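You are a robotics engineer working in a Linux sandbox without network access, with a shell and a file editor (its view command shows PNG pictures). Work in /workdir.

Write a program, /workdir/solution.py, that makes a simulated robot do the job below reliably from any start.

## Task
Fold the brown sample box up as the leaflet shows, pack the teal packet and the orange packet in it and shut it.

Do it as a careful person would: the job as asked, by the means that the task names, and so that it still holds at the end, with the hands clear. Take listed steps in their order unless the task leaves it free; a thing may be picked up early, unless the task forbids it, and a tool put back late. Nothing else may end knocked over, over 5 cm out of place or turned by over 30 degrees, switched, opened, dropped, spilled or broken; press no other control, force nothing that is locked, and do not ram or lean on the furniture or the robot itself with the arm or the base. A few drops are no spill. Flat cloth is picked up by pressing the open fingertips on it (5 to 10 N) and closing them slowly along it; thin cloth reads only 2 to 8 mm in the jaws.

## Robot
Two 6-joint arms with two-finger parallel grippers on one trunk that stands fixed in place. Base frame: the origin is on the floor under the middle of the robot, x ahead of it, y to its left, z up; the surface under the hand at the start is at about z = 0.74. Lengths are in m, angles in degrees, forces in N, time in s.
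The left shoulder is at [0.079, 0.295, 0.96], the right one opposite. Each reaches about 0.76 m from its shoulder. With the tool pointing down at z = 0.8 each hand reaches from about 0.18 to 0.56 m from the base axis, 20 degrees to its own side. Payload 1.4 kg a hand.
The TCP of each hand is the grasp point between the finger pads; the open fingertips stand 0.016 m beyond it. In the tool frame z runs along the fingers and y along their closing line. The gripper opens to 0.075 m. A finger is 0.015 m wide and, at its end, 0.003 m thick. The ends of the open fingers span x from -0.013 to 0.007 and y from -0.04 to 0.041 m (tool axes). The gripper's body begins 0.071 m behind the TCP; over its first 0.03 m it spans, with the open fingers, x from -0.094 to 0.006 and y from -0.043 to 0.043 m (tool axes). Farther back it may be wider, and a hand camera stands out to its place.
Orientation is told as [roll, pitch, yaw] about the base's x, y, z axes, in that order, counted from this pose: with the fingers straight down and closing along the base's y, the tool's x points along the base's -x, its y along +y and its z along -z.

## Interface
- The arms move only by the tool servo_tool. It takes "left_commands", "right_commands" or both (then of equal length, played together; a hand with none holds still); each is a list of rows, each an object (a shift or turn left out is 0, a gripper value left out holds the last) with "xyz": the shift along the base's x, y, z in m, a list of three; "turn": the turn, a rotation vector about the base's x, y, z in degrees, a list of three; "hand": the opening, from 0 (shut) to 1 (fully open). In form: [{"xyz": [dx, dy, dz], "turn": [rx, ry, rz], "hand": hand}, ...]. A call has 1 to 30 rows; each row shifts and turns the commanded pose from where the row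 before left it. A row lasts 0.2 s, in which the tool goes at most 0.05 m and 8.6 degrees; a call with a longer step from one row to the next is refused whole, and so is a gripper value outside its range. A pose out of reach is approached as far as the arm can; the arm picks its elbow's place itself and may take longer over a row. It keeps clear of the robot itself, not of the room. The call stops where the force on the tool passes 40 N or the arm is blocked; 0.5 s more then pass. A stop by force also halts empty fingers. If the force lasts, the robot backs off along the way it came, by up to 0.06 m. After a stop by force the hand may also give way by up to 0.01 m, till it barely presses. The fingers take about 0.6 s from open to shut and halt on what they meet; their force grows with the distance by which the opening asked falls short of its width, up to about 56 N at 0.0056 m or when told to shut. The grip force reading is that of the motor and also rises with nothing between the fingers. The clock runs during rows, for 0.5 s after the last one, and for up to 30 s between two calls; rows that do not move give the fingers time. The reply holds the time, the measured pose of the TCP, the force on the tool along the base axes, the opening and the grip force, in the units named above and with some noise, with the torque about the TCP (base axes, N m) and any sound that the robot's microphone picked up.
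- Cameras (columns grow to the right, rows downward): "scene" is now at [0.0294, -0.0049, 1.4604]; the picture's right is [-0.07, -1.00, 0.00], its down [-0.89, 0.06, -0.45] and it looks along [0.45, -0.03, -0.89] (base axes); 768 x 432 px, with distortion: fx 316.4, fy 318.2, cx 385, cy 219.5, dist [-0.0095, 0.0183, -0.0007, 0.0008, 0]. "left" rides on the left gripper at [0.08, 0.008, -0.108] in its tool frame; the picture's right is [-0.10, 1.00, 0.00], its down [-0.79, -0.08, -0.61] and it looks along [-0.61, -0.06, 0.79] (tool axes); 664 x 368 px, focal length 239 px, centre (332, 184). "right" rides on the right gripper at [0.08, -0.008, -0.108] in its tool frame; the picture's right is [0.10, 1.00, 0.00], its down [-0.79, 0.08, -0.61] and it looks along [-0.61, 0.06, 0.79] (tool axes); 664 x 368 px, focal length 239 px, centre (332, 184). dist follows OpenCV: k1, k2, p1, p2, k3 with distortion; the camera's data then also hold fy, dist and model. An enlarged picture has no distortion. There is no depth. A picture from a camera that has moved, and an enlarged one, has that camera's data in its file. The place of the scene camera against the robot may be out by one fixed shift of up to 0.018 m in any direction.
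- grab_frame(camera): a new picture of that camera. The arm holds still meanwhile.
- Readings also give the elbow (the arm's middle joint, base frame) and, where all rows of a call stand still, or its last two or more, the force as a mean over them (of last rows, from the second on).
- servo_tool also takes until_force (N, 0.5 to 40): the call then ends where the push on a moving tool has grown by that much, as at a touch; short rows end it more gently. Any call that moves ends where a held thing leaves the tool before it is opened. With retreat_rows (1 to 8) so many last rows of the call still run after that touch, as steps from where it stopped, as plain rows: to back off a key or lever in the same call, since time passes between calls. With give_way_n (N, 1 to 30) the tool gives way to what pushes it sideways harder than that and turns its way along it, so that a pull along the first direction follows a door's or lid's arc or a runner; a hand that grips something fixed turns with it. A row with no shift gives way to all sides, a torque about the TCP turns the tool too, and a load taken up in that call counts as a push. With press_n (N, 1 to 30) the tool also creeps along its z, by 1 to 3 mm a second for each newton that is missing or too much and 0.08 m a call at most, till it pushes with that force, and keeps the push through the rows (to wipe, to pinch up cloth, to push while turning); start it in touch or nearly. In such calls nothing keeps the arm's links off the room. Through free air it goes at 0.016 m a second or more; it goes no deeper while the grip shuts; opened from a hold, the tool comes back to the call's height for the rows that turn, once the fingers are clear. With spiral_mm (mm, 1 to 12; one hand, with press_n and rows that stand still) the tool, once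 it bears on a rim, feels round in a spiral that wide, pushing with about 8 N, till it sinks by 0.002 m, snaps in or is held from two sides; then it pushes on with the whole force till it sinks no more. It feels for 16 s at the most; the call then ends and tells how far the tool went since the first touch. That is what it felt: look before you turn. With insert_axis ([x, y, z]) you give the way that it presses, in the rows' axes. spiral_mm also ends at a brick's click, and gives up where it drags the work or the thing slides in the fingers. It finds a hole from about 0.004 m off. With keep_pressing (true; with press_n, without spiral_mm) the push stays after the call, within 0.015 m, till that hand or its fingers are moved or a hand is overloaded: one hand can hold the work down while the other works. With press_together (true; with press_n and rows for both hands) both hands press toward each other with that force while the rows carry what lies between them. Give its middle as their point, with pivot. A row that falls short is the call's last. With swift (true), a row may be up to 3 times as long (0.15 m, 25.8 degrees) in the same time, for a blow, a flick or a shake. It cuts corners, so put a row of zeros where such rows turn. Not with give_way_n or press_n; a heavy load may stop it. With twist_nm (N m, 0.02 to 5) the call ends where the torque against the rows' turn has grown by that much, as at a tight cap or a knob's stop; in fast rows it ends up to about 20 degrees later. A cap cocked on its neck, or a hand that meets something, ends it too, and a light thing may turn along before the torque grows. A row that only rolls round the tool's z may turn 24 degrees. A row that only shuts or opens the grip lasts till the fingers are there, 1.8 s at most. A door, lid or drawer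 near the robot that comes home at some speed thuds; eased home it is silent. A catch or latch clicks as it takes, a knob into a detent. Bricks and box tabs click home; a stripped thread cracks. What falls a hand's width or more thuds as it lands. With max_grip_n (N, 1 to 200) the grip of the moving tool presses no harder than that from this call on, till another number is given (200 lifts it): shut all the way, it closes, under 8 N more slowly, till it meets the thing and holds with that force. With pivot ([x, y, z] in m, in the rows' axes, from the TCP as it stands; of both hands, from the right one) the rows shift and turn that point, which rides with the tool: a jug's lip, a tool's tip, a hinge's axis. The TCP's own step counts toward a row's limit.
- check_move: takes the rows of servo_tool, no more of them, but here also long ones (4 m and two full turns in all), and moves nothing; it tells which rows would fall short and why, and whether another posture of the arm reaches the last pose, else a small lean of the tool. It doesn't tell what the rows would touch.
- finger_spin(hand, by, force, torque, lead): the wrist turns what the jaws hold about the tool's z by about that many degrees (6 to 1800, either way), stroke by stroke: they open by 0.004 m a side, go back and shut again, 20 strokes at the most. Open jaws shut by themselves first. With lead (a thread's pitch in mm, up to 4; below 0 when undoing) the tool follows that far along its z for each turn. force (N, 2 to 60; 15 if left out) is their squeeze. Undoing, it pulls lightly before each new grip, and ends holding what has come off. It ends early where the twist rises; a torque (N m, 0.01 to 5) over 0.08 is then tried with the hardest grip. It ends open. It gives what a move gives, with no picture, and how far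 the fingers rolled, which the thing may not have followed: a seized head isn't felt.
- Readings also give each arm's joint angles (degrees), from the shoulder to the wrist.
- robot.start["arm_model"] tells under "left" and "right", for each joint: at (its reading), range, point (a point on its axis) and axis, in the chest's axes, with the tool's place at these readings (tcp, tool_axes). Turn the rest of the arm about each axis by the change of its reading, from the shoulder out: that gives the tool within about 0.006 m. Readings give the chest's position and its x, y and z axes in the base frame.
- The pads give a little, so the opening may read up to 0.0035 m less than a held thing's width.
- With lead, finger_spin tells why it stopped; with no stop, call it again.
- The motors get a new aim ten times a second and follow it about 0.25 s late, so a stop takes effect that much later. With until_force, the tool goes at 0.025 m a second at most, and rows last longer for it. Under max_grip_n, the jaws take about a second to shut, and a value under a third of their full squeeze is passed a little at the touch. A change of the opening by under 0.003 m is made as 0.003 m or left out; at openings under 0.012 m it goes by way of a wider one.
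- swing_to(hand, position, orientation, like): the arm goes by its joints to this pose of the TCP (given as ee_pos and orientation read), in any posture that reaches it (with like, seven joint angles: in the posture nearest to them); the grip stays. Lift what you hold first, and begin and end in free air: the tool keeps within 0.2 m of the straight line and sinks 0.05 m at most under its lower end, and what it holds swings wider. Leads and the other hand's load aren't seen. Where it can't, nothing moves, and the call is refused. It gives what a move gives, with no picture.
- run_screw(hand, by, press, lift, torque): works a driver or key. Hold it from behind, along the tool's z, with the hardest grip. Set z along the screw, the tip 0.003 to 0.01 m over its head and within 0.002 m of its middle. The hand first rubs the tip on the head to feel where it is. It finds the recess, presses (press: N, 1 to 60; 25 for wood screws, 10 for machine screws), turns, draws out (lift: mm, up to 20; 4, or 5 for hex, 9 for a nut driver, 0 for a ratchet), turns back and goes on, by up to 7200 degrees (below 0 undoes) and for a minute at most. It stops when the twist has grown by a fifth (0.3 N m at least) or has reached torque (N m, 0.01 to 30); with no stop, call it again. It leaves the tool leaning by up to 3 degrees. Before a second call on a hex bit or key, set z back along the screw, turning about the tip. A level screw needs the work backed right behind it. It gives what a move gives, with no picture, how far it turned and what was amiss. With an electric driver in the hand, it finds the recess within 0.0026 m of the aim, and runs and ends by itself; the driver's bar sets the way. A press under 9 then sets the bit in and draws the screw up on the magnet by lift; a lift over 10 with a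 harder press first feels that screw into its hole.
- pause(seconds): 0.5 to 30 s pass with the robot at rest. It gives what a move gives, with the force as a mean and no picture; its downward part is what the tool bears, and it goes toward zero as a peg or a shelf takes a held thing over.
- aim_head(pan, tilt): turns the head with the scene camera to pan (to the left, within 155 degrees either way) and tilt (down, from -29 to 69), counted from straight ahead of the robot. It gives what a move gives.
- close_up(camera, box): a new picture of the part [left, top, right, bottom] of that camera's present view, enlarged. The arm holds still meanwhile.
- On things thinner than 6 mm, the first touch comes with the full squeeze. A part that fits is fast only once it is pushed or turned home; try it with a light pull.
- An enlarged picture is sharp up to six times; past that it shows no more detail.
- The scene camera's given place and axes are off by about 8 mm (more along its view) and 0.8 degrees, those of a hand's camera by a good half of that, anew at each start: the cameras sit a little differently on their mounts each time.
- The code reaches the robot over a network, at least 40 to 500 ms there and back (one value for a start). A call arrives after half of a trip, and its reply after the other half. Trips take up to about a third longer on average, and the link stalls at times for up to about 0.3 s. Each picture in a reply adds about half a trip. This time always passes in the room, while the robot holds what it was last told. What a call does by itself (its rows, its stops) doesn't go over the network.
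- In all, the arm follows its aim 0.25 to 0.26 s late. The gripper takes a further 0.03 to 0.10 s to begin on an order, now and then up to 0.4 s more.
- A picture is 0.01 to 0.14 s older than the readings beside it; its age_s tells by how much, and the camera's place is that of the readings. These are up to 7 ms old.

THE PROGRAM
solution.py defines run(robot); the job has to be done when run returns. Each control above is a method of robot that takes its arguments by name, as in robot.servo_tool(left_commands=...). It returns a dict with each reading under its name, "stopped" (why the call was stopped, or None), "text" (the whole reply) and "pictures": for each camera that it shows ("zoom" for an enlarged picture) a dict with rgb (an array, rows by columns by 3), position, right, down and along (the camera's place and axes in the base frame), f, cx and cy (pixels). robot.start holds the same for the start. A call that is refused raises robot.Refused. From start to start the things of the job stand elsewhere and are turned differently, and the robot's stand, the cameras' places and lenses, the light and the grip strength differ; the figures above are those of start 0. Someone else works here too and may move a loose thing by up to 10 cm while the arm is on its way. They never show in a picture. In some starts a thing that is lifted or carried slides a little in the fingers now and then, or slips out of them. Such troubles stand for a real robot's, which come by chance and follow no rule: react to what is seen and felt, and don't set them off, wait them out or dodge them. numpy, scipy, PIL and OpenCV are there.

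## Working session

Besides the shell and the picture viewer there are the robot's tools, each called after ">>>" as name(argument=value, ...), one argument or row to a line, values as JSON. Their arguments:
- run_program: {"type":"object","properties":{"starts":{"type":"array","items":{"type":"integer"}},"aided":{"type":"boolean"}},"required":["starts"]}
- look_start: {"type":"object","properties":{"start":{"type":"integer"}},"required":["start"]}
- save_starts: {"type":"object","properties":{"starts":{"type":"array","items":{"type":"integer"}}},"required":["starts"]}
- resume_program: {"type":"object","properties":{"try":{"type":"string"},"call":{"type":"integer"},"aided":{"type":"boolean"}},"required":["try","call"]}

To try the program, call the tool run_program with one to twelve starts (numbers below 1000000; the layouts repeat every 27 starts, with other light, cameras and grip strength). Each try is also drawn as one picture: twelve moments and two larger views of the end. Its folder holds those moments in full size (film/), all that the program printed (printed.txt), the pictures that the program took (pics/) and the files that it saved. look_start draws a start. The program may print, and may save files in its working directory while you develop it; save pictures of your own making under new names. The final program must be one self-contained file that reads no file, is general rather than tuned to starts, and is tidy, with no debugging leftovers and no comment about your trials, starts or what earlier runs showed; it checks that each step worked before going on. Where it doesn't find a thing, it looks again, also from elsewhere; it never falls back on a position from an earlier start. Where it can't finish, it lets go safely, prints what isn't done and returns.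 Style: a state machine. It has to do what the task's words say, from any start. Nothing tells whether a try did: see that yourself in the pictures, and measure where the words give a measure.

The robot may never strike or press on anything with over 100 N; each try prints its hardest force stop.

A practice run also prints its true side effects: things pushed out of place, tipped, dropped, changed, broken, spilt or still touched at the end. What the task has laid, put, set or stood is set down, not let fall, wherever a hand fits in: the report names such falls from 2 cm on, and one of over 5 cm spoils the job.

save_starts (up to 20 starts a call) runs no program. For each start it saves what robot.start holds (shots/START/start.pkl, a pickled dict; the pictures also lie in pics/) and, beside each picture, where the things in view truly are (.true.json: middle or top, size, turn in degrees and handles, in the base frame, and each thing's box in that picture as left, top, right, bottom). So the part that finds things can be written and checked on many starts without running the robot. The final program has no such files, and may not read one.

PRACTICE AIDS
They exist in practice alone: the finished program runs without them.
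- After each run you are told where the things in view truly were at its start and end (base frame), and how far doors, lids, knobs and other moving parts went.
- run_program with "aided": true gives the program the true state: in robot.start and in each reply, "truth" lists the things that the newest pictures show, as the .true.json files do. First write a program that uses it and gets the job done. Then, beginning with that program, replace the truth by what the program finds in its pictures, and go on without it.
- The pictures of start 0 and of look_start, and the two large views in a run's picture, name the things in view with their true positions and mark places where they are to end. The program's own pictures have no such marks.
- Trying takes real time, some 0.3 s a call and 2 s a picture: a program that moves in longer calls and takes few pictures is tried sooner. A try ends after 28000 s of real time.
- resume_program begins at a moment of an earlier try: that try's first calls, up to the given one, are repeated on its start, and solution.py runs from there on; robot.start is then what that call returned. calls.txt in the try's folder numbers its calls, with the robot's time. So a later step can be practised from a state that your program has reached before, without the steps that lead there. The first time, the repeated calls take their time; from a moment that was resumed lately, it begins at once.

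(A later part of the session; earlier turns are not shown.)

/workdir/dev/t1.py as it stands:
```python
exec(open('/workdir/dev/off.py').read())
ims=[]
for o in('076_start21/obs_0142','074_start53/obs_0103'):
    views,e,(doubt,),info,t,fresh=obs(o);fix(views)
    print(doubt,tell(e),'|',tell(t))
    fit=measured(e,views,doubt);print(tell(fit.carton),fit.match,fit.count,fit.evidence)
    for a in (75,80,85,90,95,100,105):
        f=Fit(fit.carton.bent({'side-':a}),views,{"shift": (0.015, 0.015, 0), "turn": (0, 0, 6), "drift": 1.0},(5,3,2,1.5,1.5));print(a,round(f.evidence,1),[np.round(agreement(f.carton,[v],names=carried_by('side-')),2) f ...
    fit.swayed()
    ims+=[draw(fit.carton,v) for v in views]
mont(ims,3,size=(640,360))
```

>>> run_program(
  starts=[73,77,51,104,85,84],
  aided=true,
)

```text
start 73: the program ran to its end; ended at 671 s after 257 calls; force stops 0; side effects: none; picture: runs/096_start73/film.png
truly, at the start (base frame, m): brown sample box middle [0.267, -0.008, 0.741], turned -96.0 degrees; teal packet middle [0.292, 0.201, 0.749], turned 68.0 degrees; brown sample box inside top [0.268, -0.008, 0.743], turned -96.0 degrees; orange packet middle [0.509, 0.177, 0.749], turned 118.0 degrees; spool of white cord middle [0.4, 0.26, 0.763], turned 180.0 degrees; brown sample box right back ear middle [0.342, -0.112, 0.741], turned to 0.0 degrees (shut 90.0, open 0.0); brown sample box back wall middle [0.352, -0.017, 0.741], turned to -0.0 degrees (shut 90.0, open 0.0); brown sample box right side middle [0.257, -0.103, 0.741], turned to -0.0 degrees (shut 90.0, open 0.0); brown sample box right lid wing middle [0.426, -0.109, 0.741], turned to 0.0 degrees (shut 90.0, open 0.0); brown sample box lid middle [0.432, -0.025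, 0.741], turned to -0.0 degrees (shut 90.0, open 0.0); brown sample box left back ear middle [0.361, 0.078, 0.741], turned to 0.0 degrees (shut 90.0, open 0.0); brown sample box right front ear middle [0.17, -0.094, 0.741], turned to -0.0 degrees (shut 90.0, open 0.0); brown sample box front wall middle [0.181, 0.001, 0.741], turned to -0.0 degrees (shut 90.0, open 0.0); brown sample box left side middle [0.276, 0.087, 0.741], turned to -0.0 degrees (shut 90.0, open 0.0); brown sample box left lid wing middle [0.443, 0.059, 0.741], turned to 0.0 degrees (shut 90.0, open 0.0); brown sample box lid flap middle [0.507, -0.033, 0.741], turned to 0.0 degrees (shut 90.0, open 0.0)
truly, at the end (base frame, m): brown sample box middle [0.376, -0.125, 0.742], turned -101.0 degrees; teal packet middle [0.292, 0.201, 0.749], turned 68.0 degrees; brown sample box inside top [0.378, -0.125, 0.743], turned -101.0 degrees; orange packet middle [0.509, 0.177, 0.749], turned 118.0 degrees; brown sample box right side middle [0.362, -0.198, 0.765], turned to 81.6 degrees (shut 90.0, open 0.0); brown sample box right front ear middle [0.276, -0.182, 0.765], turned to -1.1 degrees (shut 90.0, open 0.0); brown sample box right back ear middle [0.445, -0.215, 0.765], turned to -1.1 degrees (shut 90.0, open 0.0); brown sample box front wall middle [0.292, -0.109, 0.742], turned to 0.0 degrees (shut 90.0, open 0.0); brown sample box wall top middle [0.265, -0.103, 0.742], turned to 0.3 degrees (shut 90.0, open 0.0); brown sample box back wall middle [0.46, -0.141, 0.742], turned to -0.0 degrees (shut 90.0, open 0.0); brown sample box inner wall middle [0.238, -0.098, 0.742], turned to -0.0 degrees (shut 90.0, open 0.0); brown sample box right lid wing middle [0.526, -0.24, 0.742], turned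 to 1.3 degrees (shut 90.0, open 0.0); brown sample box left side middle [0.39, -0.051, 0.765], turned to 80.5 degrees (shut 90.0, open 0.0); brown sample box left front ear middle [0.305, -0.033, 0.765], turned to -1.3 degrees (shut 90.0, open 0.0); brown sample box left back ear middle [0.474, -0.066, 0.765], turned to -1.3 degrees (shut 90.0, open 0.0); brown sample box lid middle [0.539, -0.156, 0.741], turned to 0.0 degrees (shut 90.0, open 0.0)
truly, parts that move: brown sample box right back ear turns from 90 (shut) to 0 (open) degrees: 0 at the start, -5.1 to 1.3 on the way, -1.1 at the end; brown sample box back wall turns from 90 (shut) to 0 (open) degrees: -0 at the start, -1.1 to 5 on the way, -0 at the end; brown sample box right side turns from 90 (shut) to 0 (open) degrees: -0 at the start, -0 to 138.4 on the way, 81.6 at the end; brown sample box right lid wing turns from 90 (shut) to 0 (open) degrees: 0 at the start, 0 to 1.4 on the way, 1.3 at the end; brown sample box lid turns from 90 (shut) to 0 (open) degrees: -0 at the start, -0.2 to 4.2 on the way, 0 at the end; brown sample box left back ear turns from 90 (shut) to 0 (open) degrees: 0 at the start, -4.3 to 1 on the way, -1.3 at the end; brown sample box right front ear turns from 90 (shut) to 0 (open) degrees: -0 at the start, -4.9 to -0 on the way, -1.1 at the end; brown sample box front wall turns from 90 (shut) to 0 (open) degrees: -0 at the start, -0 to 1.9 on the way, 0 at the end
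TRUE [0.0, 0.3, -0.0, -0.0, 0.0, 0.0] [[-297.0, -144.0, 7.0], [-311.0, 74.0, 7.0]]
END 257 real=712 survey calibrate first_sidex3 second_side square_sidex4 | ('(382,-116) yaw -100.0 s+=81 s-=80', 'gape', np.float64(180.0))

start 77: the program ran to its end; ended at 497 s after 248 calls; force stops 0; side effects: none; picture: runs/096_start77/film.png
truly, at the start (base frame, m): brown sample box middle [0.487, -0.067, 0.741], turned 58.0 degrees; teal packet middle [0.31, 0.184, 0.749], turned 74.0 degrees; brown sample box inside top [0.485, -0.066, 0.743], turned 58.0 degrees; orange packet middle [0.458, 0.167, 0.749], turned -11.0 degrees; spool of white cord middle [0.4, 0.26, 0.763], turned -180.0 degrees; brown sample box right lid wing middle [0.387, 0.094, 0.741], turned to 0.0 degrees (shut 90.0, open 0.0); brown sample box lid flap middle [0.28, 0.06, 0.741], turned to 0.0 degrees (shut 90.0, open 0.0); brown sample box right back ear middle [0.464, 0.059, 0.741], turned to 0.0 degrees (shut 90.0, open 0.0); brown sample box lid middle [0.345, 0.02, 0.741], turned to -0.0 degrees (shut 90.0, open 0.0); brown sample box back wall middle [0.414, -0.022, 0.741], turned to -0.0 degrees (shut 90.0, open 0.0); blue shorts middle [0.444, 0.531, 0.773], its own corners (two of the hem, then the upper outer ends) [[0.398, 0.541, 0.741], [0.407, 0.412, 0.741], [0.511, 0.413, 0.746], [0.537, 0.561, 0.742]], the middle of its top edge [0.464, 0.455, 0.741], 18% lying open; brown sample box right side middle [0.537, 0.015, 0.741], turned to -0.0 degrees (shut 90.0, open 0.0); brown sample box left lid wing middle [0.298, -0.05, 0.741], turned to 0.0 degrees (shut 90.0, open 0.0); brown sample box left back ear middle [0.364, -0.104, 0.741], turned to 0.0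 degrees (shut 90.0, open 0.0); brown sample box left front ear middle [0.511, -0.194, 0.741], turned to -0.0 degrees (shut 90.0, open 0.0); brown sample box right front ear middle [0.611, -0.031, 0.741], turned to -0.0 degrees (shut 90.0, open 0.0)
truly, at the end (base frame, m): brown sample box middle [0.415, -0.111, 0.742], turned -100.0 degrees; teal packet middle [0.31, 0.184, 0.749], turned 74.0 degrees; brown sample box inside top [0.417, -0.111, 0.743], turned -100.0 degrees; orange packet middle [0.458, 0.167, 0.749], turned -11.0 degrees; brown sample box right side middle [0.402, -0.185, 0.765], turned to 82.7 degrees (shut 90.0, open 0.0); brown sample box right back ear middle [0.486, -0.2, 0.765], turned to -1.4 degrees (shut 90.0, open 0.0); brown sample box right front ear middle [0.316, -0.17, 0.765], turned to -1.4 degrees (shut 90.0, open 0.0); brown sample box right lid wing middle [0.567, -0.224, 0.742], turned to 0.2 degrees (shut 90.0, open 0.0); brown sample box back wall middle [0.5, -0.126, 0.742], turned to -0.0 degrees (shut 90.0, open 0.0); brown sample box front wall middle [0.331, -0.096, 0.742], turned to 0.2 degrees (shut 90.0, open 0.0); brown sample box wall top middle [0.304, -0.091, 0.742], turned to -0.0 degrees (shut 90.0, open 0.0); brown sample box lid middle [0.579, -0.141, 0.741], turned to 0.0 degrees (shut 90.0, open 0.0); brown sample box left side middle [0.429, -0.037, 0.765], turned to 81.5 degrees (shut 90.0, open 0.0); brown sample box inner wall middle [0.277, -0.086, 0.742], turned to 0.0 degrees (shut 90.0, open 0.0); brown sample box left back ear middle [0.513, -0.052, 0.765], turned to -1.2 degrees (shut 90.0, open 0.0); brown sample box left front ear middle [0.343, -0.021, 0.765], turned to -1.2 degrees (shut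 90.0, open 0.0)
truly, parts that move: brown sample box right lid wing turns from 90 (shut) to 0 (open) degrees: 0 at the start, 0 to 0.2 on the way, 0.2 at the end; brown sample box lid flap turns from 90 (shut) to 0 (open) degrees: 0 at the start, 0 to 0 on the way, 0 at the end; brown sample box right back ear turns from 90 (shut) to 0 (open) degrees: 0 at the start, -5.8 to 0.9 on the way, -1.4 at the end; brown sample box lid turns from 90 (shut) to 0 (open) degrees: -0 at the start, -0.1 to 0.3 on the way, 0 at the end; brown sample box back wall turns from 90 (shut) to 0 (open) degrees: -0 at the start, -0.9 to 0.3 on the way, -0 at the end; brown sample box right side turns from 90 (shut) to 0 (open) degrees: -0 at the start, -0 to 138.7 on the way, 82.7 at the end; brown sample box left lid wing turns from 90 (shut) to 0 (open) degrees: 0 at the start, 0 to 0 on the way, 0 at the end; brown sample box left back ear turns from 90 (shut) to 0 (open) degrees: 0 at the start, -4.9 to 0 on the way, -1.2 at the end
TRUE [0.2, -0.0, 0.0, -0.0, 0.0, 0.0] [[-265.0, -149.0, 7.0], [-271.0, 0.0, 7.0]]
END 248 real=514 survey calibrate first_sidex3 turn_round square_side turn_round first_side square_side | ('(417,-101) yaw -98.7 s+=83 s-=81', 'gape', np.float64(180.0))

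start 51: the program ran to its end; ended at 451 s after 204 calls; force stops 0; side effects: none; picture: runs/096_start51/film.png
truly, at the start (base frame, m): brown sample box middle [0.365, 0.042, 0.741], turned -79.0 degrees; teal packet middle [0.256, 0.217, 0.749], turned -74.0 degrees; brown sample box inside top [0.366, 0.042, 0.743], turned -79.0 degrees; orange packet middle [0.462, 0.268, 0.749], turned 176.0 degrees; brown sample box wall top middle [0.253, 0.021, 0.741], turned to -0.0 degrees (shut 90.0, open 0.0); brown sample box front wall middle [0.28, 0.026, 0.741], turned to -0.0 degrees (shut 90.0, open 0.0); brown sample box inner wall middle [0.227, 0.016, 0.741], turned to 0.0 degrees (shut 90.0, open 0.0); brown sample box right front ear middle [0.297, -0.068, 0.741], turned to -0.0 degrees (shut 90.0, open 0.0); spool of white cord middle [0.4, 0.36, 0.763], turned 180.0 degrees; brown sample box left front ear middle [0.261, 0.119, 0.741], turned to -0.0 degrees (shut 90.0, open 0.0); brown sample box right side middle [0.383, -0.052, 0.741], turned to -0.0 degrees (shut 90.0, open 0.0); brown sample box left side middle [0.347, 0.136, 0.741], turned to -0.0 degrees (shut 90.0, open 0.0); brown sample box back wall middle [0.449, 0.058, 0.741], turned to -0.0 degrees (shut 90.0, open 0.0); brown sample box left back ear middle [0.43, 0.152, 0.741], turned to 0.0 degrees (shut 90.0, open 0.0); brown sample box right back ear middle [0.466, -0.036, 0.741], turned to 0.0 degrees (shut 90.0, open 0.0); brown sample box left lid wing middle [0.515, 0.157, 0.741], turned to 0.0 degrees (shut 90.0, open 0.0)
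truly, at the end (base frame, m): brown sample box middle [0.392, 0.005, 0.742], turned -82.0 degrees; teal packet middle [0.256, 0.217, 0.749], turned -74.0 degrees; brown sample box inside top [0.393, 0.006, 0.743], turned -82.0 degrees; orange packet middle [0.462, 0.268, 0.749], turned 176.0 degrees; brown sample box left side middle [0.381, 0.08, 0.765], turned to 81.7 degrees (shut 90.0, open 0.0); brown sample box left front ear middle [0.294, 0.068, 0.765], turned to -1.2 degrees (shut 90.0, open 0.0); brown sample box left back ear middle [0.465, 0.093, 0.765], turned to -1.2 degrees (shut 90.0, open 0.0); brown sample box front wall middle [0.307, -0.007, 0.742], turned to 0.5 degrees (shut 90.0, open 0.0); brown sample box wall top middle [0.28, -0.011, 0.742], turned to 0.3 degrees (shut 90.0, open 0.0); brown sample box inner wall middle [0.253, -0.015, 0.742], turned to -0.0 degrees (shut 90.0, open 0.0); brown sample box back wall middle [0.476, 0.018, 0.742], turned to -0.0 degrees (shut 90.0, open 0.0); brown sample box right side middle [0.402, -0.069, 0.765], turned to 80.5 degrees (shut 90.0, open 0.0); brown sample box right front ear middle [0.316, -0.082, 0.765], turned to -1.2 degrees (shut 90.0, open 0.0); brown sample box left lid wing middle [0.547, 0.114, 0.742], turned to 0.1 degrees (shut 90.0, open 0.0); spool of white cord middle [0.4, 0.36, 0.763], turned 180.0 degrees; brown sample box right back ear middle [0.487, -0.057, 0.765], turned to -1.2 degrees (shut 90.0, open 0.0)
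truly, parts that move: brown sample box wall top turns from 90 (shut) to 0 (open) degrees: -0 at the start, -0 to 0.3 on the way, 0.3 at the end; brown sample box front wall turns from 90 (shut) to 0 (open) degrees: -0 at the start, -0 to 1.7 on the way, 0.5 at the end; brown sample box inner wall turns from 90 (shut) to 0 (open) degrees: 0 at the start, 0 to 0 on the way, -0 at the end; brown sample box right front ear turns from 90 (shut) to 0 (open) degrees: -0 at the start, -3 to 0.1 on the way, -1.2 at the end; brown sample box left front ear turns from 90 (shut) to 0 (open) degrees: -0 at the start, -3.8 to 0.5 on the way, -1.2 at the end; brown sample box right side turns from 90 (shut) to 0 (open) degrees: -0 at the start, -0 to 137.1 on the way, 80.5 at the end; brown sample box left side turns from 90 (shut) to 0 (open) degrees: -0 at the start, -0 to 138 on the way, 81.7 at the end; brown sample box back wall turns from 90 (shut) to 0 (open) degrees: -0 at the start, -1.5 to 4.2 on the way, -0 at the end
TRUE [0.5, 0.3, -0.0, -0.0, 0.0, 0.0] [[-223.0, -104.0, 7.0], [-240.0, 107.0, 7.0]]
END 204 real=466 survey calibrate first_sidex3 second_side square_sidex2 | ('(395,14) yaw -80.7 s+=80 s-=82', 'gape', np.float64(180.0))

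start 104: the program ran to its end; ended at 598 s after 243 calls; force stops 0; side effects: none; picture: runs/096_start104/film.png
truly, at the start (base frame, m): brown sample box middle [0.487, -0.067, 0.741], turned 58.0 degrees; teal packet middle [0.31, 0.184, 0.749], turned 74.0 degrees; brown sample box inside top [0.485, -0.066, 0.743], turned 58.0 degrees; orange packet middle [0.458, 0.167, 0.749], turned -11.0 degrees; brown sample box left back ear middle [0.364, -0.104, 0.741], turned to 0.0 degrees (shut 90.0, open 0.0); brown sample box left lid wing middle [0.298, -0.051, 0.741], turned to 0.0 degrees (shut 90.0, open 0.0); brown sample box lid middle [0.345, 0.02, 0.741], turned to -0.0 degrees (shut 90.0, open 0.0); brown sample box left side middle [0.437, -0.148, 0.741], turned to -0.0 degrees (shut 90.0, open 0.0); brown sample box back wall middle [0.414, -0.022, 0.741], turned to -0.0 degrees (shut 90.0, open 0.0); blue shorts middle [0.444, 0.531, 0.773], its own corners (two of the hem, then the upper outer ends) [[0.398, 0.541, 0.741], [0.407, 0.412, 0.741], [0.512, 0.412, 0.746], [0.537, 0.561, 0.742]], the middle of its top edge [0.464, 0.455, 0.741], 18% lying open; brown sample box lid flap middle [0.28, 0.06, 0.741], turned to 0.0 degrees (shut 90.0, open 0.0); brown sample box right lid wing middle [0.387, 0.094, 0.741], turned to 0.0 degrees (shut 90.0, open 0.0); brown sample box left front ear middle [0.511, -0.194, 0.741], turned to -0.0 degrees (shut 90.0, open 0.0); brown sample box right back ear middle [0.464, 0.059, 0.741], turned to 0.0 degrees (shut 90.0, open 0.0); spool of white cord middle [0.4, 0.26, 0.763], turned 180.0 degrees; brown sample box front wall middle [0.56, -0.112, 0.741], turned to -0.0 degrees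 (shut 90.0, open 0.0)
truly, at the end (base frame, m): brown sample box middle [0.413, -0.117, 0.742], turned -100.0 degrees; teal packet middle [0.31, 0.184, 0.749], turned 74.0 degrees; brown sample box inside top [0.414, -0.117, 0.743], turned -100.0 degrees; orange packet middle [0.458, 0.167, 0.749], turned -11.0 degrees; brown sample box right side middle [0.399, -0.19, 0.766], turned to 83.5 degrees (shut 90.0, open 0.0); brown sample box right front ear middle [0.313, -0.175, 0.765], turned to -1.2 degrees (shut 90.0, open 0.0); brown sample box right back ear middle [0.483, -0.206, 0.765], turned to -1.2 degrees (shut 90.0, open 0.0); brown sample box front wall middle [0.328, -0.101, 0.742], turned to 0.1 degrees (shut 90.0, open 0.0); brown sample box wall top middle [0.301, -0.096, 0.742], turned to -0.0 degrees (shut 90.0, open 0.0); brown sample box back wall middle [0.497, -0.132, 0.742], turned to -0.0 degrees (shut 90.0, open 0.0); brown sample box inner wall middle [0.275, -0.091, 0.742], turned to -0.0 degrees (shut 90.0, open 0.0); brown sample box left side middle [0.426, -0.043, 0.765], turned to 81.6 degrees (shut 90.0, open 0.0); brown sample box right lid wing middle [0.564, -0.231, 0.742], turned to 0.1 degrees (shut 90.0, open 0.0); brown sample box left front ear middle [0.34, -0.027, 0.765], turned to -1.1 degrees (shut 90.0, open 0.0); brown sample box left back ear middle [0.51, -0.058, 0.765], turned to -1.2 degrees (shut 90.0, open 0.0); brown sample box lid middle [0.576, -0.147, 0.742], turned to 0.0 degrees (shut 90.0, open 0.0)
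truly, parts that move: brown sample box left back ear turns from 90 (shut) to 0 (open) degrees: 0 at the start, -5.9 to 0 on the way, -1.2 at the end; brown sample box left lid wing turns from 90 (shut) to 0 (open) degrees: 0 at the start, 0 to 0 on the way, 0 at the end; brown sample box lid turns from 90 (shut) to 0 (open) degrees: -0 at the start, -0.1 to 0.2 on the way, 0 at the end; brown sample box left side turns from 90 (shut) to 0 (open) degrees: -0 at the start, -0 to 138.9 on the way, 81.6 at the end; brown sample box back wall turns from 90 (shut) to 0 (open) degrees: -0 at the start, -0.4 to 0.9 on the way, -0 at the end; brown sample box lid flap turns from 90 (shut) to 0 (open) degrees: 0 at the start, 0 to 0 on the way, 0 at the end; brown sample box right lid wing turns from 90 (shut) to 0 (open) degrees: 0 at the start, 0 to 0.1 on the way, 0.1 at the end; brown sample box left front ear turns from 90 (shut) to 0 (open) degrees: -0 at the start, -5.7 to 0.2 on the way, -1.1 at the end
TRUE [0.1, -0.0, -0.0, -0.0, 0.0, 0.0] [[-269.0, -149.0, 7.0], [-276.0, -0.0, 7.0]]
END 243 real=590 survey calibrate first_sidex3 turn_round square_side turn_round first_side square_side | ('(414,-106) yaw -99.1 s+=83 s-=81', 'gape', np.float64(180.0))

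start 85: the program ran to its end; ended at 540 s after 250 calls; force stops 0; side effects: none; picture: runs/096_start85/film.png
truly, at the start (base frame, m): brown sample box middle [0.395, -0.08, 0.741], turned 65.0 degrees; teal packet middle [0.339, 0.148, 0.749], turned -72.0 degrees; brown sample box inside top [0.393, -0.079, 0.743], turned 65.0 degrees; orange packet middle [0.447, 0.124, 0.749], turned -124.0 degrees; spool of white cord middle [0.45, 0.26, 0.763], turned 180.0 degrees; brown sample box right back ear middle [0.358, 0.043, 0.741], turned to 0.0 degrees (shut 90.0, open 0.0); brown sample box right lid wing middle [0.277, 0.068, 0.741], turned to 0.0 degrees (shut 90.0, open 0.0); brown sample box left back ear middle [0.277, -0.13, 0.741], turned to 0.0 degrees (shut 90.0, open 0.0); brown sample box left side middle [0.354, -0.167, 0.741], turned to -0.0 degrees (shut 90.0, open 0.0); brown sample box back wall middle [0.317, -0.044, 0.741], turned to -0.0 degrees (shut 90.0, open 0.0); brown sample box left lid wing middle [0.206, -0.085, 0.741], turned to 0.0 degrees (shut 90.0, open 0.0); brown sample box right side middle [0.435, 0.007, 0.741], turned to -0.0 degrees (shut 90.0, open 0.0); brown sample box left front ear middle [0.433, -0.204, 0.741], turned to -0.0 degrees (shut 90.0, open 0.0); brown sample box lid middle [0.244, -0.01, 0.741], turned to -0.0 degrees (shut 90.0, open 0.0); brown sample box front wall middle [0.472, -0.116, 0.741], turned to -0.0 degrees (shut 90.0, open 0.0); brown sample box wall top middle [0.497, -0.128, 0.741], turned to -0.0 degrees (shut 90.0, open 0.0)
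truly, at the end (base frame, m): brown sample box middle [0.423, -0.114, 0.742], turned -94.0 degrees; teal packet middle [0.339, 0.148, 0.749], turned -72.0 degrees; brown sample box inside top [0.425, -0.115, 0.743], turned -94.0 degrees; orange packet middle [0.447, 0.124, 0.749], turned -124.0 degrees; brown sample box right side middle [0.417, -0.189, 0.765], turned to 82.4 degrees (shut 90.0, open 0.0); brown sample box right front ear middle [0.33, -0.183, 0.765], turned to -1.2 degrees (shut 90.0, open 0.0); brown sample box right back ear middle [0.502, -0.196, 0.765], turned to -1.2 degrees (shut 90.0, open 0.0); brown sample box front wall middle [0.337, -0.108, 0.741], turned to 0.0 degrees (shut 90.0, open 0.0); brown sample box wall top middle [0.31, -0.106, 0.742], turned to 0.0 degrees (shut 90.0, open 0.0); brown sample box inner wall middle [0.283, -0.104, 0.742], turned to -0.0 degrees (shut 90.0, open 0.0); brown sample box back wall middle [0.508, -0.121, 0.742], turned to -0.0 degrees (shut 90.0, open 0.0); brown sample box left side middle [0.429, -0.039, 0.765], turned to 80.0 degrees (shut 90.0, open 0.0); brown sample box right lid wing middle [0.585, -0.212, 0.742], turned to 0.1 degrees (shut 90.0, open 0.0); brown sample box left front ear middle [0.341, -0.032, 0.765], turned to -0.9 degrees (shut 90.0, open 0.0); brown sample box left back ear middle [0.514, -0.045, 0.765], turned to -0.9 degrees (shut 90.0, open 0.0); brown sample box lid middle [0.589, -0.127, 0.742], turned to 0.0 degrees (shut 90.0, open 0.0)
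truly, parts that move: brown sample box right back ear turns from 90 (shut) to 0 (open) degrees: 0 at the start, -5.2 to 0.9 on the way, -1.2 at the end; brown sample box right lid wing turns from 90 (shut) to 0 (open) degrees: 0 at the start, 0 to 0.1 on the way, 0.1 at the end; brown sample box left back ear turns from 90 (shut) to 0 (open) degrees: 0 at the start, -5.1 to 0 on the way, -0.9 at the end; brown sample box left side turns from 90 (shut) to 0 (open) degrees: -0 at the start, -0 to 139.3 on the way, 80 at the end; brown sample box back wall turns from 90 (shut) to 0 (open) degrees: -0 at the start, -0.5 to 1.6 on the way, -0 at the end; brown sample box left lid wing turns from 90 (shut) to 0 (open) degrees: 0 at the start, 0 to 0 on the way, 0 at the end; brown sample box right side turns from 90 (shut) to 0 (open) degrees: -0 at the start, -0 to 138.5 on the way, 82.4 at the end; brown sample box left front ear turns from 90 (shut) to 0 (open) degrees: -0 at the start, -4.9 to 0.3 on the way, -0.9 at the end
TRUE [0.0, 0.0, -0.0, -0.0, 0.0, 0.0] [[-264.0, -107.0, 8.0], [-252.0, 3.0, 8.0]]
END 250 real=534 survey calibrate first_sidex3 turn_round square_side turn_round first_side square_side | ('(416,-126) yaw -96.3 s+=82 s-=80', 'gape', np.float64(180.0))

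start 84: the program ran to its end; ended at 600 s after 229 calls; force stops 0; side effects: none; picture: runs/096_start84/film.png
truly, at the start (base frame, m): brown sample box middle [0.485, -0.128, 0.741], turned -106.0 degrees; teal packet middle [0.51, 0.064, 0.749], turned 50.0 degrees; brown sample box inside top [0.487, -0.128, 0.743], turned -106.0 degrees; orange packet middle [0.336, 0.138, 0.749], turned 67.0 degrees; brown sample box left front ear middle [0.427, -0.012, 0.741], turned to -0.0 degrees (shut 90.0, open 0.0); spool of white cord middle [0.5, 0.21, 0.763], turned 180.0 degrees; brown sample box inner wall middle [0.35, -0.089, 0.741], turned to 0.0 degrees (shut 90.0, open 0.0); brown sample box wall top middle [0.376, -0.097, 0.741], turned to -0.0 degrees (shut 90.0, open 0.0); brown sample box front wall middle [0.403, -0.104, 0.741], turned to -0.0 degrees (shut 90.0, open 0.0); brown sample box left side middle [0.511, -0.036, 0.741], turned to -0.0 degrees (shut 90.0, open 0.0); brown sample box right front ear middle [0.375, -0.196, 0.741], turned to -0.0 degrees (shut 90.0, open 0.0); brown sample box left back ear middle [0.593, -0.059, 0.741], turned to 0.0 degrees (shut 90.0, open 0.0); brown sample box right side middle [0.459, -0.22, 0.741], turned to -0.0 degrees (shut 90.0, open 0.0); brown sample box back wall middle [0.568, -0.151, 0.741], turned to -0.0 degrees (shut 90.0, open 0.0)
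truly, at the end (base frame, m): brown sample box middle [0.47, -0.183, 0.742], turned -91.0 degrees; teal packet middle [0.51, 0.064, 0.749], turned 50.0 degrees; brown sample box inside top [0.471, -0.183, 0.743], turned -91.0 degrees; orange packet middle [0.336, 0.138, 0.749], turned 67.0 degrees; brown sample box right side middle [0.469, -0.259, 0.765], turned to 80.8 degrees (shut 90.0, open 0.0); brown sample box right front ear middle [0.381, -0.258, 0.765], turned to -1.1 degrees (shut 90.0, open 0.0); brown sample box right back ear middle [0.554, -0.26, 0.765], turned to -1.1 degrees (shut 90.0, open 0.0); brown sample box front wall middle [0.384, -0.182, 0.742], turned to 0.0 degrees (shut 90.0, open 0.0); brown sample box wall top middle [0.356, -0.182, 0.742], turned to -0.0 degrees (shut 90.0, open 0.0); brown sample box back wall middle [0.555, -0.184, 0.742], turned to 0.0 degrees (shut 90.0, open 0.0); brown sample box inner wall middle [0.329, -0.182, 0.742], turned to 0.0 degrees (shut 90.0, open 0.0); brown sample box left side middle [0.47, -0.108, 0.765], turned to 80.5 degrees (shut 90.0, open 0.0); brown sample box left front ear middle [0.383, -0.106, 0.765], turned to -1.2 degrees (shut 90.0, open 0.0); brown sample box left back ear middle [0.556, -0.108, 0.765], turned to -1.3 degrees (shut 90.0, open 0.0); brown sample box right lid wing middle [0.638, -0.27, 0.742], turned to 1.3 degrees (shut 90.0, open 0.0); brown sample box lid middle [0.636, -0.185, 0.742], turned to -0.0 degrees (shut 90.0, open 0.0)
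truly, parts that move: brown sample box left front ear turns from 90 (shut) to 0 (open) degrees: -0 at the start, -3.7 to 0.2 on the way, -1.2 at the end; brown sample box inner wall turns from 90 (shut) to 0 (open) degrees: 0 at the start, 0 to 0 on the way, 0 at the end; brown sample box wall top turns from 90 (shut) to 0 (open) degrees: -0 at the start, -0 to -0 on the way, -0 at the end; brown sample box front wall turns from 90 (shut) to 0 (open) degrees: -0 at the start, -0.1 to 1.7 on the way, 0 at the end; brown sample box left side turns from 90 (shut) to 0 (open) degrees: -0 at the start, -0 to 138.8 on the way, 80.5 at the end; brown sample box right front ear turns from 90 (shut) to 0 (open) degrees: -0 at the start, -3.5 to -0 on the way, -1.1 at the end; brown sample box left back ear turns from 90 (shut) to 0 (open) degrees: 0 at the start, -3.3 to 0.9 on the way, -1.3 at the end; brown sample box right side turns from 90 (shut) to 0 (open) degrees: -0 at the start, -0 to 138.2 on the way, 80.8 at the end
TRUE [0.0, -0.0, 0.0, 0.0, -0.0, 0.0] [[-247.0, 50.0, 8.0], [-320.0, -125.0, 8.0]]
END 229 real=618 survey calibrate first_sidex3 second_side square_sidex3 | ('(458,-183) yaw -90.5 s+=81 s-=80', 'gape', np.float64(180.0))
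```

```bash
cd /workdir && for s in 73 77 84; do echo == $s; grep " N \|held 60\|pinch.*side.*(33" runs/096_start$s/log.txt | head -34 | cut -c1-200; done
```

```text
== 73
 [142] pinch right side+ (33, 0, -20, 1)
 [155] N [0 0] r [37  4 22] [39  4 14] 138 ear -3 [ 9 -6  5] 0 2
 [156] N [-6  2] r [45  4 24] [45  3 14] 126 ear -1 [ 4 -2  4] 0 10
 [157] N [-6  2] r [41  4 16] [36  2  2] 135 ear -1 [-9  6 -1] 0 10
 [158] N [-6  2] r [41  4 15] [36  2 -4] 136 ear -1 [ 3 -2  7] 0 10
 [159] N [-6  2] r [40  3 14] [36  2 -8] 137 ear -2 [ 9 -5 10] 0 10
 [160] N [-6  2] r [39  4 13] [ 36   2 -12] 138 ear -3 [ 1 -2  8] 0 10
 [162] held 60 (391,-99) yaw -99.6 s+=138 fe+=-5 be+=-5 s-=48
 [163] N [-12   0] r [66  5 21] [70  5 22] 87 ear -1 [-5  4 -2] 1 10
 [164] N [-13   0] r [69  4 31] [70  5 32] 82 ear -1 [-2  1 -3] 0 10
 [170] pinch left side- (33, 0, 40, -1)
 [185] N [0 0] l [-58   3  23] [-62  -1  11] 137 ear -3 [5 2 2] 2 2
 [186] N [ 3 -1] l [-64   3  25] [-65   0  14] 126 ear -1 [-8 -3  5] 0 10
 [187] N [9 1] l [-64   5  15] [-59   2   4] 135 ear -1 [-8 -4  2] 0 10
 [188] N [14  2] l [-65   4  15] [-64   1   2] 132 ear -1 [-14  -7   5] 0 10
 [189] N [16  3] l [-64   4  13] [-66   0  -1] 134 ear -1 [10  5  2] 0 10
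 [191] held 60 (393,-115) yaw -99.8 s+=82 s-=134
 [192] N [ 7 -7] l [-88   3  16] [-88   5  16] 87 ear -1 [ 4  2 -1] 3 10
 [193] N [ 8 -6] l [-89   3  15] [-90   5  16] 84 ear -1 [ 2  1 -3] 6 10
 [199] pinch right side- (33, 0, 10, -1)
 [216] N [0 0] r [-54   2  20] [-49  -4  14] 139 ear -4 [-2  2  4] 0 2
 [217] N [1 0] r [-54   2  20] [-50  -4  14] 134 ear -1 [-1 -1  3] 0 10
 [218] N [1 0] r [-58   4  14] [-48   2   2] 135 ear -1 [ 3 -6  7] 0 10
 [219] N [1 0] r [-60   5  12] [-49   2  -1] 135 ear -1 [ 1 -2  6] 0 10
 [221] held 60 (394,-99) yaw -100.3 s+=82 s-=135
 [222] N [ 18 -10] r [-87   5  24] [-85   6  24] 83 ear -1 [ 4 -6  1] 0 10
 [223] N [ 19 -11] r [-88   6  30] [-86   6  32] 82 ear -1 [-2  4 -4] 0 10
 [229] pinch right side- (33, 0, 10, -1)
 [244] N [0 0] r [-54   3  20] [-51   1  14] 139 ear -4 [-1  1  5] 0 2
 [245] N [0 0] r [-55   3  21] [-51   1  14] 133 ear -1 [-1  0  3] 0 10
 [246] N [0 0] r [-57   5  15] [-48   3   2] 135 ear -1 [ 1 -3  3] 0 10
 [247] N [0 0] r [-59   6  12] [-48   3  -3] 136 ear -2 [ 2 -3  7] 0 10
 [249] held 60 (384,-110) yaw -100.0 s+=82 s-=136 fe-=-2 be-=-2
 [250] N [16 -6] r [-87   5  25] [-86   5  24] 84 ear -1 [ 6 -6  0] 0 10
== 77
 [117] pinch right side- (33, 0, -10, 1)
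 [128] N [0 0] r [-33  -5  23] [-33  -5  14] 139 ear -3 [-7  6  4] 0 2
 [129] N [0 0] r [-35  -5  24] [-33  -5  14] 131 ear -1 [-5  5  4] 0 10
 [130] N [0 0] r [-36  -5  18] [-26  -4   4] 136 ear -1 [1 0 3] 0 10
 [131] N [0 0] r [-37  -5  15] [-26  -4  -2] 137 ear -2 [1 0 6] 0 10
 [132] N [0 0] r [-36  -4  14] [-26  -4  -4] 137 ear -3 [-5  4  7] 0 10
 [134] held 60 (416,-105) yaw 93.4 s-=138 fe-=-5 be-=-5
 [135] N [17  1] r [-69  -5  24] [-68  -5  24] 83 ear -1 [ 5 -9 -2] 0 10
 [136] N [17  1] r [-70  -4  32] [-68  -5  32] 82 ear -1 [ 1  0 -3] 0 10
 [217] pinch right side+ (33, 0, -20, 1)
 [233] N [0 0] r [37  1 22] [39  2 14] 138 ear -3 [ 8 -6  5] 0 2
 [234] N [-1  0] r [39  2 22] [40  3 14] 132 ear -1 [ 5 -3  2] 0 10
 [235] N [-2  1] r [39  1 17] [32  1  3] 136 ear -1 [-1  1  1] 0 10
 [236] N [-2  1] r [39  1 15] [32  1 -4] 137 ear -2 [ 6 -4  7] 0 10
 [237] N [-2  1] r [39  1 13] [32  1 -9] 138 ear -3 [ 1 -2  7] 0 10
 [238] N [-2  1] r [40  1 12] [ 32   1 -11] 138 ear -4 [ 7 -5  7] 0 10
 [240] held 60 (413,-124) yaw -100.9 s+=139 fe+=-6 be+=-6 s-=82
 [241] N [-15   0] r [69  3 26] [72  2 24] 83 ear -1 [-7  6 -2] 0 10
 [242] N [-15   0] r [70  2 34] [72  2 32] 83 ear -1 [-2  0 -2] 0 10
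== 84
 [139] pinch right side+ (33, 0, -10, 1)
 [150] N [0 0] r [ 48 -13  21] [ 51 -16  14] 138 ear -3 [ 9 -8  6] 0 2
 [151] N [-2  0] r [ 50 -11  23] [ 53 -16  14] 132 ear -1 [1 0 1] 0 10
 [152] N [-2  0] r [ 53 -13  15] [ 44 -12   1] 136 ear -1 [ 2 -3  2] 0 10
 [153] N [-2  0] r [ 52 -12  12] [ 44 -13  -5] 136 ear -2 [0 0 4] 0 10
 [154] N [-2  0] r [ 53 -13  11] [ 44 -13  -8] 137 ear -3 [ 8 -9  6] 0 10
 [156] held 60 (462,-163) yaw -104.3 s+=137 fe+=-4 be+=-4 s-=49
 [157] N [-11  -6] r [ 79 -11  24] [ 80 -12  24] 84 ear -1 [-4  6 -3] 0 10
 [158] N [-11  -5] r [ 80 -13  32] [ 80 -12  32] 82 ear -1 [-2  3 -3] 0 10
 [178] pinch right side- (33, 0, 30, -1)
 [189] N [0 0] r [-44 -14  22] [-42 -18  14] 139 ear -4 [0 0 6] 0 2
 [190] N [5 0] r [-50 -13  24] [-48 -17  14] 128 ear -1 [0 0 2] 0 10
 [191] N [9 3] r [-51 -11  16] [-47 -16   3] 132 ear -1 [ 1 -4  5] 0 10
 [192] N [9 3] r [-53 -10  12] [-47 -16  -2] 134 ear -1 [ 0 -4  8] 0 10
 [194] held 60 (481,-160) yaw -90.0 s+=81 s-=134
 [195] N [16 -4] r [-76 -12  17] [-78 -13  19] 86 ear -1 [ 3 -5  2] 2 10
 [196] N [16 -4] r [-77 -11  21] [-79 -13  21] 83 ear -1 [ 3 -4 -4] 4 10
 [202] pinch right side- (33, 0, 10, -1)
 [215] N [0 0] r [-45 -11  21] [-45 -14  14] 139 ear -3 [0 0 6] 0 2
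 [216] N [1 0] r [-48 -11  23] [-47 -14  14] 132 ear -1 [0 0 1] 0 10
 [217] N [2 0] r [-48  -9  15] [-41 -11   2] 136 ear -1 [ 0 -6  6] 0 10
 [218] N [2 0] r [-50  -7  13] [-41 -11  -3] 136 ear -2 [-1 -8  8] 0 10
 [219] N [2 0] r [-50  -7  12] [-41 -11  -5] 137 ear -2 [ 0 -8  8] 0 10
 [221] held 60 (476,-167) yaw -89.5 s+=81 s-=137 fe-=-3 be-=-3
 [222] N [17 -6] r [-79  -9  23] [-80  -9  24] 84 ear -1 [ 3 -6  2] 0 10
 [223] N [18 -7] r [-80 -10  29] [-82  -8  32] 82 ear -1 [ 1  0 -6] 0 10
```

```bash
cd /workdir && cat /tmp/t1.py; for r in 089 094; do for d in runs/${r}_start*; do echo "$d $(grep '^END' $d/log.txt | sed 's/.*raise_front//' | cut -c1-230)"; done; done
```

```text
import sys,glob; sys.path.insert(0,'/workdir/dev')
from off import *
import pickle
for run in sorted(glob.glob('/workdir/runs/094*')+glob.glob('/workdir/runs/089*')):
    log=open(run+'/log.txt').read().split('\n')
    a=[l for l in log if l.startswith('===') and 'lock_front' in l][0]
    i=log.index(a)
    j=[k for k in range(i,len(log)) if 'squeezed' in log[k] or log[k].startswith('TROUBLE')][0]
    L=[l for l in log[i:j] if ' L ' in l]
    import re
    A=np.array([eval(re.findall(r'\[\d+, -?\d+, -?\d+, -?\d+, -?\d+\]',l)[0]) for l in L])
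    k=np.argmax(A[:,4]>30)
    print(run[-11:],a.split('yaw')[1][:62],'| max fe+',A[:,1].max(),'tpk',A[:,3].max(),'at i>30',A[k],'n',len(L),'|',log[j].split('squeezed')[-1][-22:])
runs/089_start41  lock_front raise_back raise_wingx2 square_wing lay_flat bend_flap bend_lid packx2 draw_near pack shut press_home finish | ('(381,-121) yaw -30.2 b=89 l=91 fl=90 w+=103 w-=103', 'gape', np.float64(0.6))
runs/089_start43  lock_front raise_back raise_wingx2 square_wing lay_flat bend_flap bend_lid pack draw_near packx2 shut press_home finish | ('(383,-44) yaw -150.8 b=90 l=90 fl=90 w+=104 w-=104', 'gape', np.float64(-0.1))
runs/089_start44  lock_front raise_backx2 raise_wingx2 square_wing lay_flat bend_flap bend_lid packx2 shut press_home finish | ('(431,-76) yaw -162.4 b=90 l=88 fl=90 w+=105 w-=104', 'gape', np.float64(1.5))
runs/089_start45  lock_front raise_back raise_wingx2 square_wing lay_flat square_wing lay_flat bend_flap bend_lid packx2 shut press_home finish | ('(383,-176) yaw -163.1 b=90 l=88 fl=90 w+=101 w-=103', 'gape', np.float64(2.2))
runs/089_start46  lock_front recover lock_front raise_back raise_wingx2 square_wing recover lay_flat square_wing lay_flat bend_flap bend_lid packx2 draw_near pack shut recover shut recover shut recover shut press_home shut recover square_wing | ('
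runs/089_start48  lock_front raise_back raise_wingx2 square_wing lay_flat bend_flap bend_lid pack draw_near packx2 shut press_home finish | ('(386,-60) yaw -148.3 b=91 l=88 fl=90 w+=104 w-=104', 'gape', np.float64(1.2))
runs/089_start51  lock_front recover lock_front | ('(463,-12) yaw 150.3 be+=90 be-=90', 'gape', np.float64(180.0))
runs/089_start52  lock_front raise_back raise_wingx2 square_wing recover square_wing lay_flat bend_flap bend_lid pack draw_near packx2 shut press_home finish | ('(377,-33) yaw -145.8 b=90 l=89 fl=90 w+=102 w-=101', 'gape', np.float64(1.2))
runs/089_start55  lock_front raise_back raise_wingx2 square_wing lay_flat bend_flap bend_lid packx2 shut press_home finish | ('(382,-113) yaw -150.6 b=90 l=89 fl=90 w+=104 w-=103', 'gape', np.float64(1.3))
runs/089_start56  lock_front raise_back raise_wingx2 square_wing lay_flat square_wing lay_flat bend_flap bend_lid packx2 draw_near pack shut press_home finish | ('(389,-113) yaw -163.4 b=89 l=89 fl=90 w+=103 w-=102', 'gape', np.float64(2.0))
runs/089_start57  lock_front raise_back raise_wingx2 square_wing lay_flat bend_flap bend_lid packx2 shut press_home finish | ('(391,-164) yaw -175.5 b=90 l=88 fl=90 w+=103 w-=103', 'gape', np.float64(2.2))
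runs/089_start58  lock_front raise_back raise_wingx2 square_wing lay_flat bend_flap bend_lid packx2 shut press_home finish | ('(390,-74) yaw -146.6 b=90 l=89 fl=90 w+=103 w-=103', 'gape', np.float64(0.7))
runs/094_start59  lock_front raise_back raise_wingx2 square_wing lay_flat bend_flap bend_lid packx2 shut recover shut press_home finish | ('(414,-82) yaw -144.5 b=90 l=91 fl=90 w+=104 w-=103', 'gape', np.float64(-1.2))
runs/094_start60  lock_front raise_back raise_wingx2 square_wing lay_flat bend_flap bend_lid packx2 shut press_home finish | ('(433,-21) yaw -146.1 b=91 l=88 fl=90 w+=105 w-=106', 'gape', np.float64(1.4))
runs/094_start61  lock_front raise_back raise_wingx2 square_wing lay_flat square_wing lay_flat bend_flap bend_lid packx2 draw_near pack draw_near pack shut press_home finish | ('(382,-97) yaw -165.7 b=91 l=88 fl=90 w+=104 w-=104', 'gape', np.float
runs/094_start63  lock_front raise_back raise_wingx2 square_wing lay_flat bend_flap bend_lid packx2 recover pack draw_near pack shut press_home finish | ('(392,-108) yaw -147.8 b=90 l=89 fl=90 w+=98 w-=100', 'gape', np.float64(0.8))
runs/094_start64  lock_front raise_back raise_wingx2 square_wing lay_flat bend_flap bend_lid packx2 shut press_home finish | ('(383,-79) yaw -150.7 b=90 l=88 fl=90 w+=104 w-=103', 'gape', np.float64(1.4))
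runs/094_start65  lock_front raise_back raise_wingx2 square_wing lay_flat bend_flap bend_lid packx2 draw_near pack draw_near pack shut press_home finish | ('(424,-116) yaw -164.0 b=90 l=88 fl=90 w+=103 w-=104', 'gape', np.float64(2.4))
runs/094_start67  press_front raise_back raise_wingx2 square_wing lay_flat square_wing lay_flat bend_flap bend_lid packx2 draw_near pack shut press_home finish | ('(386,-32) yaw -30.2 b=92 l=86 fl=90 w+=104 w-=104', 'gape', np.float64(1.5))
runs/094_start73  lock_front recover lock_front recover lock_front recover lock_front raise_back raise_wingx2 square_wing lay_flat bend_flap bend_lid packx2 draw_near pack shut recover shut recover shut recover shut | ('(416,65) yaw -178.4 b=78 l=
runs/094_start74  lock_front raise_back raise_wingx2 square_wing lay_flat bend_flap bend_lid pack draw_near pack draw_near pack draw_near packx2 shut press_home finish | ('(443,-80) yaw -147.6 b=90 l=89 fl=90 w+=103 w-=99', 'gape', np.float64(0.7)
runs/094_start76  lock_front raise_back raise_wingx2 square_wing lay_flat bend_flap bend_lid packx2 shut press_home finish | ('(420,-63) yaw -33.9 b=90 l=91 fl=90 w+=104 w-=104', 'gape', np.float64(-0.4))
runs/094_start77  lock_front recover lock_front recover lock_front recover lock_front | ('(399,-152) yaw -134.3 s+=89 fe+=82 be+=98 s-=88 fe-=89 be-=89 f=49 t=39 i=41', 'gape', np.float64(180.0))
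runs/094_start80  lock_front raise_back raise_wingx2 square_wing recover lay_flat square_wing lay_flat bend_flap bend_lid packx2 shut press_home finish | ('(386,-42) yaw -29.9 b=90 l=89 fl=90 w+=104 w-=104', 'gape', np.float64(0.9))
```

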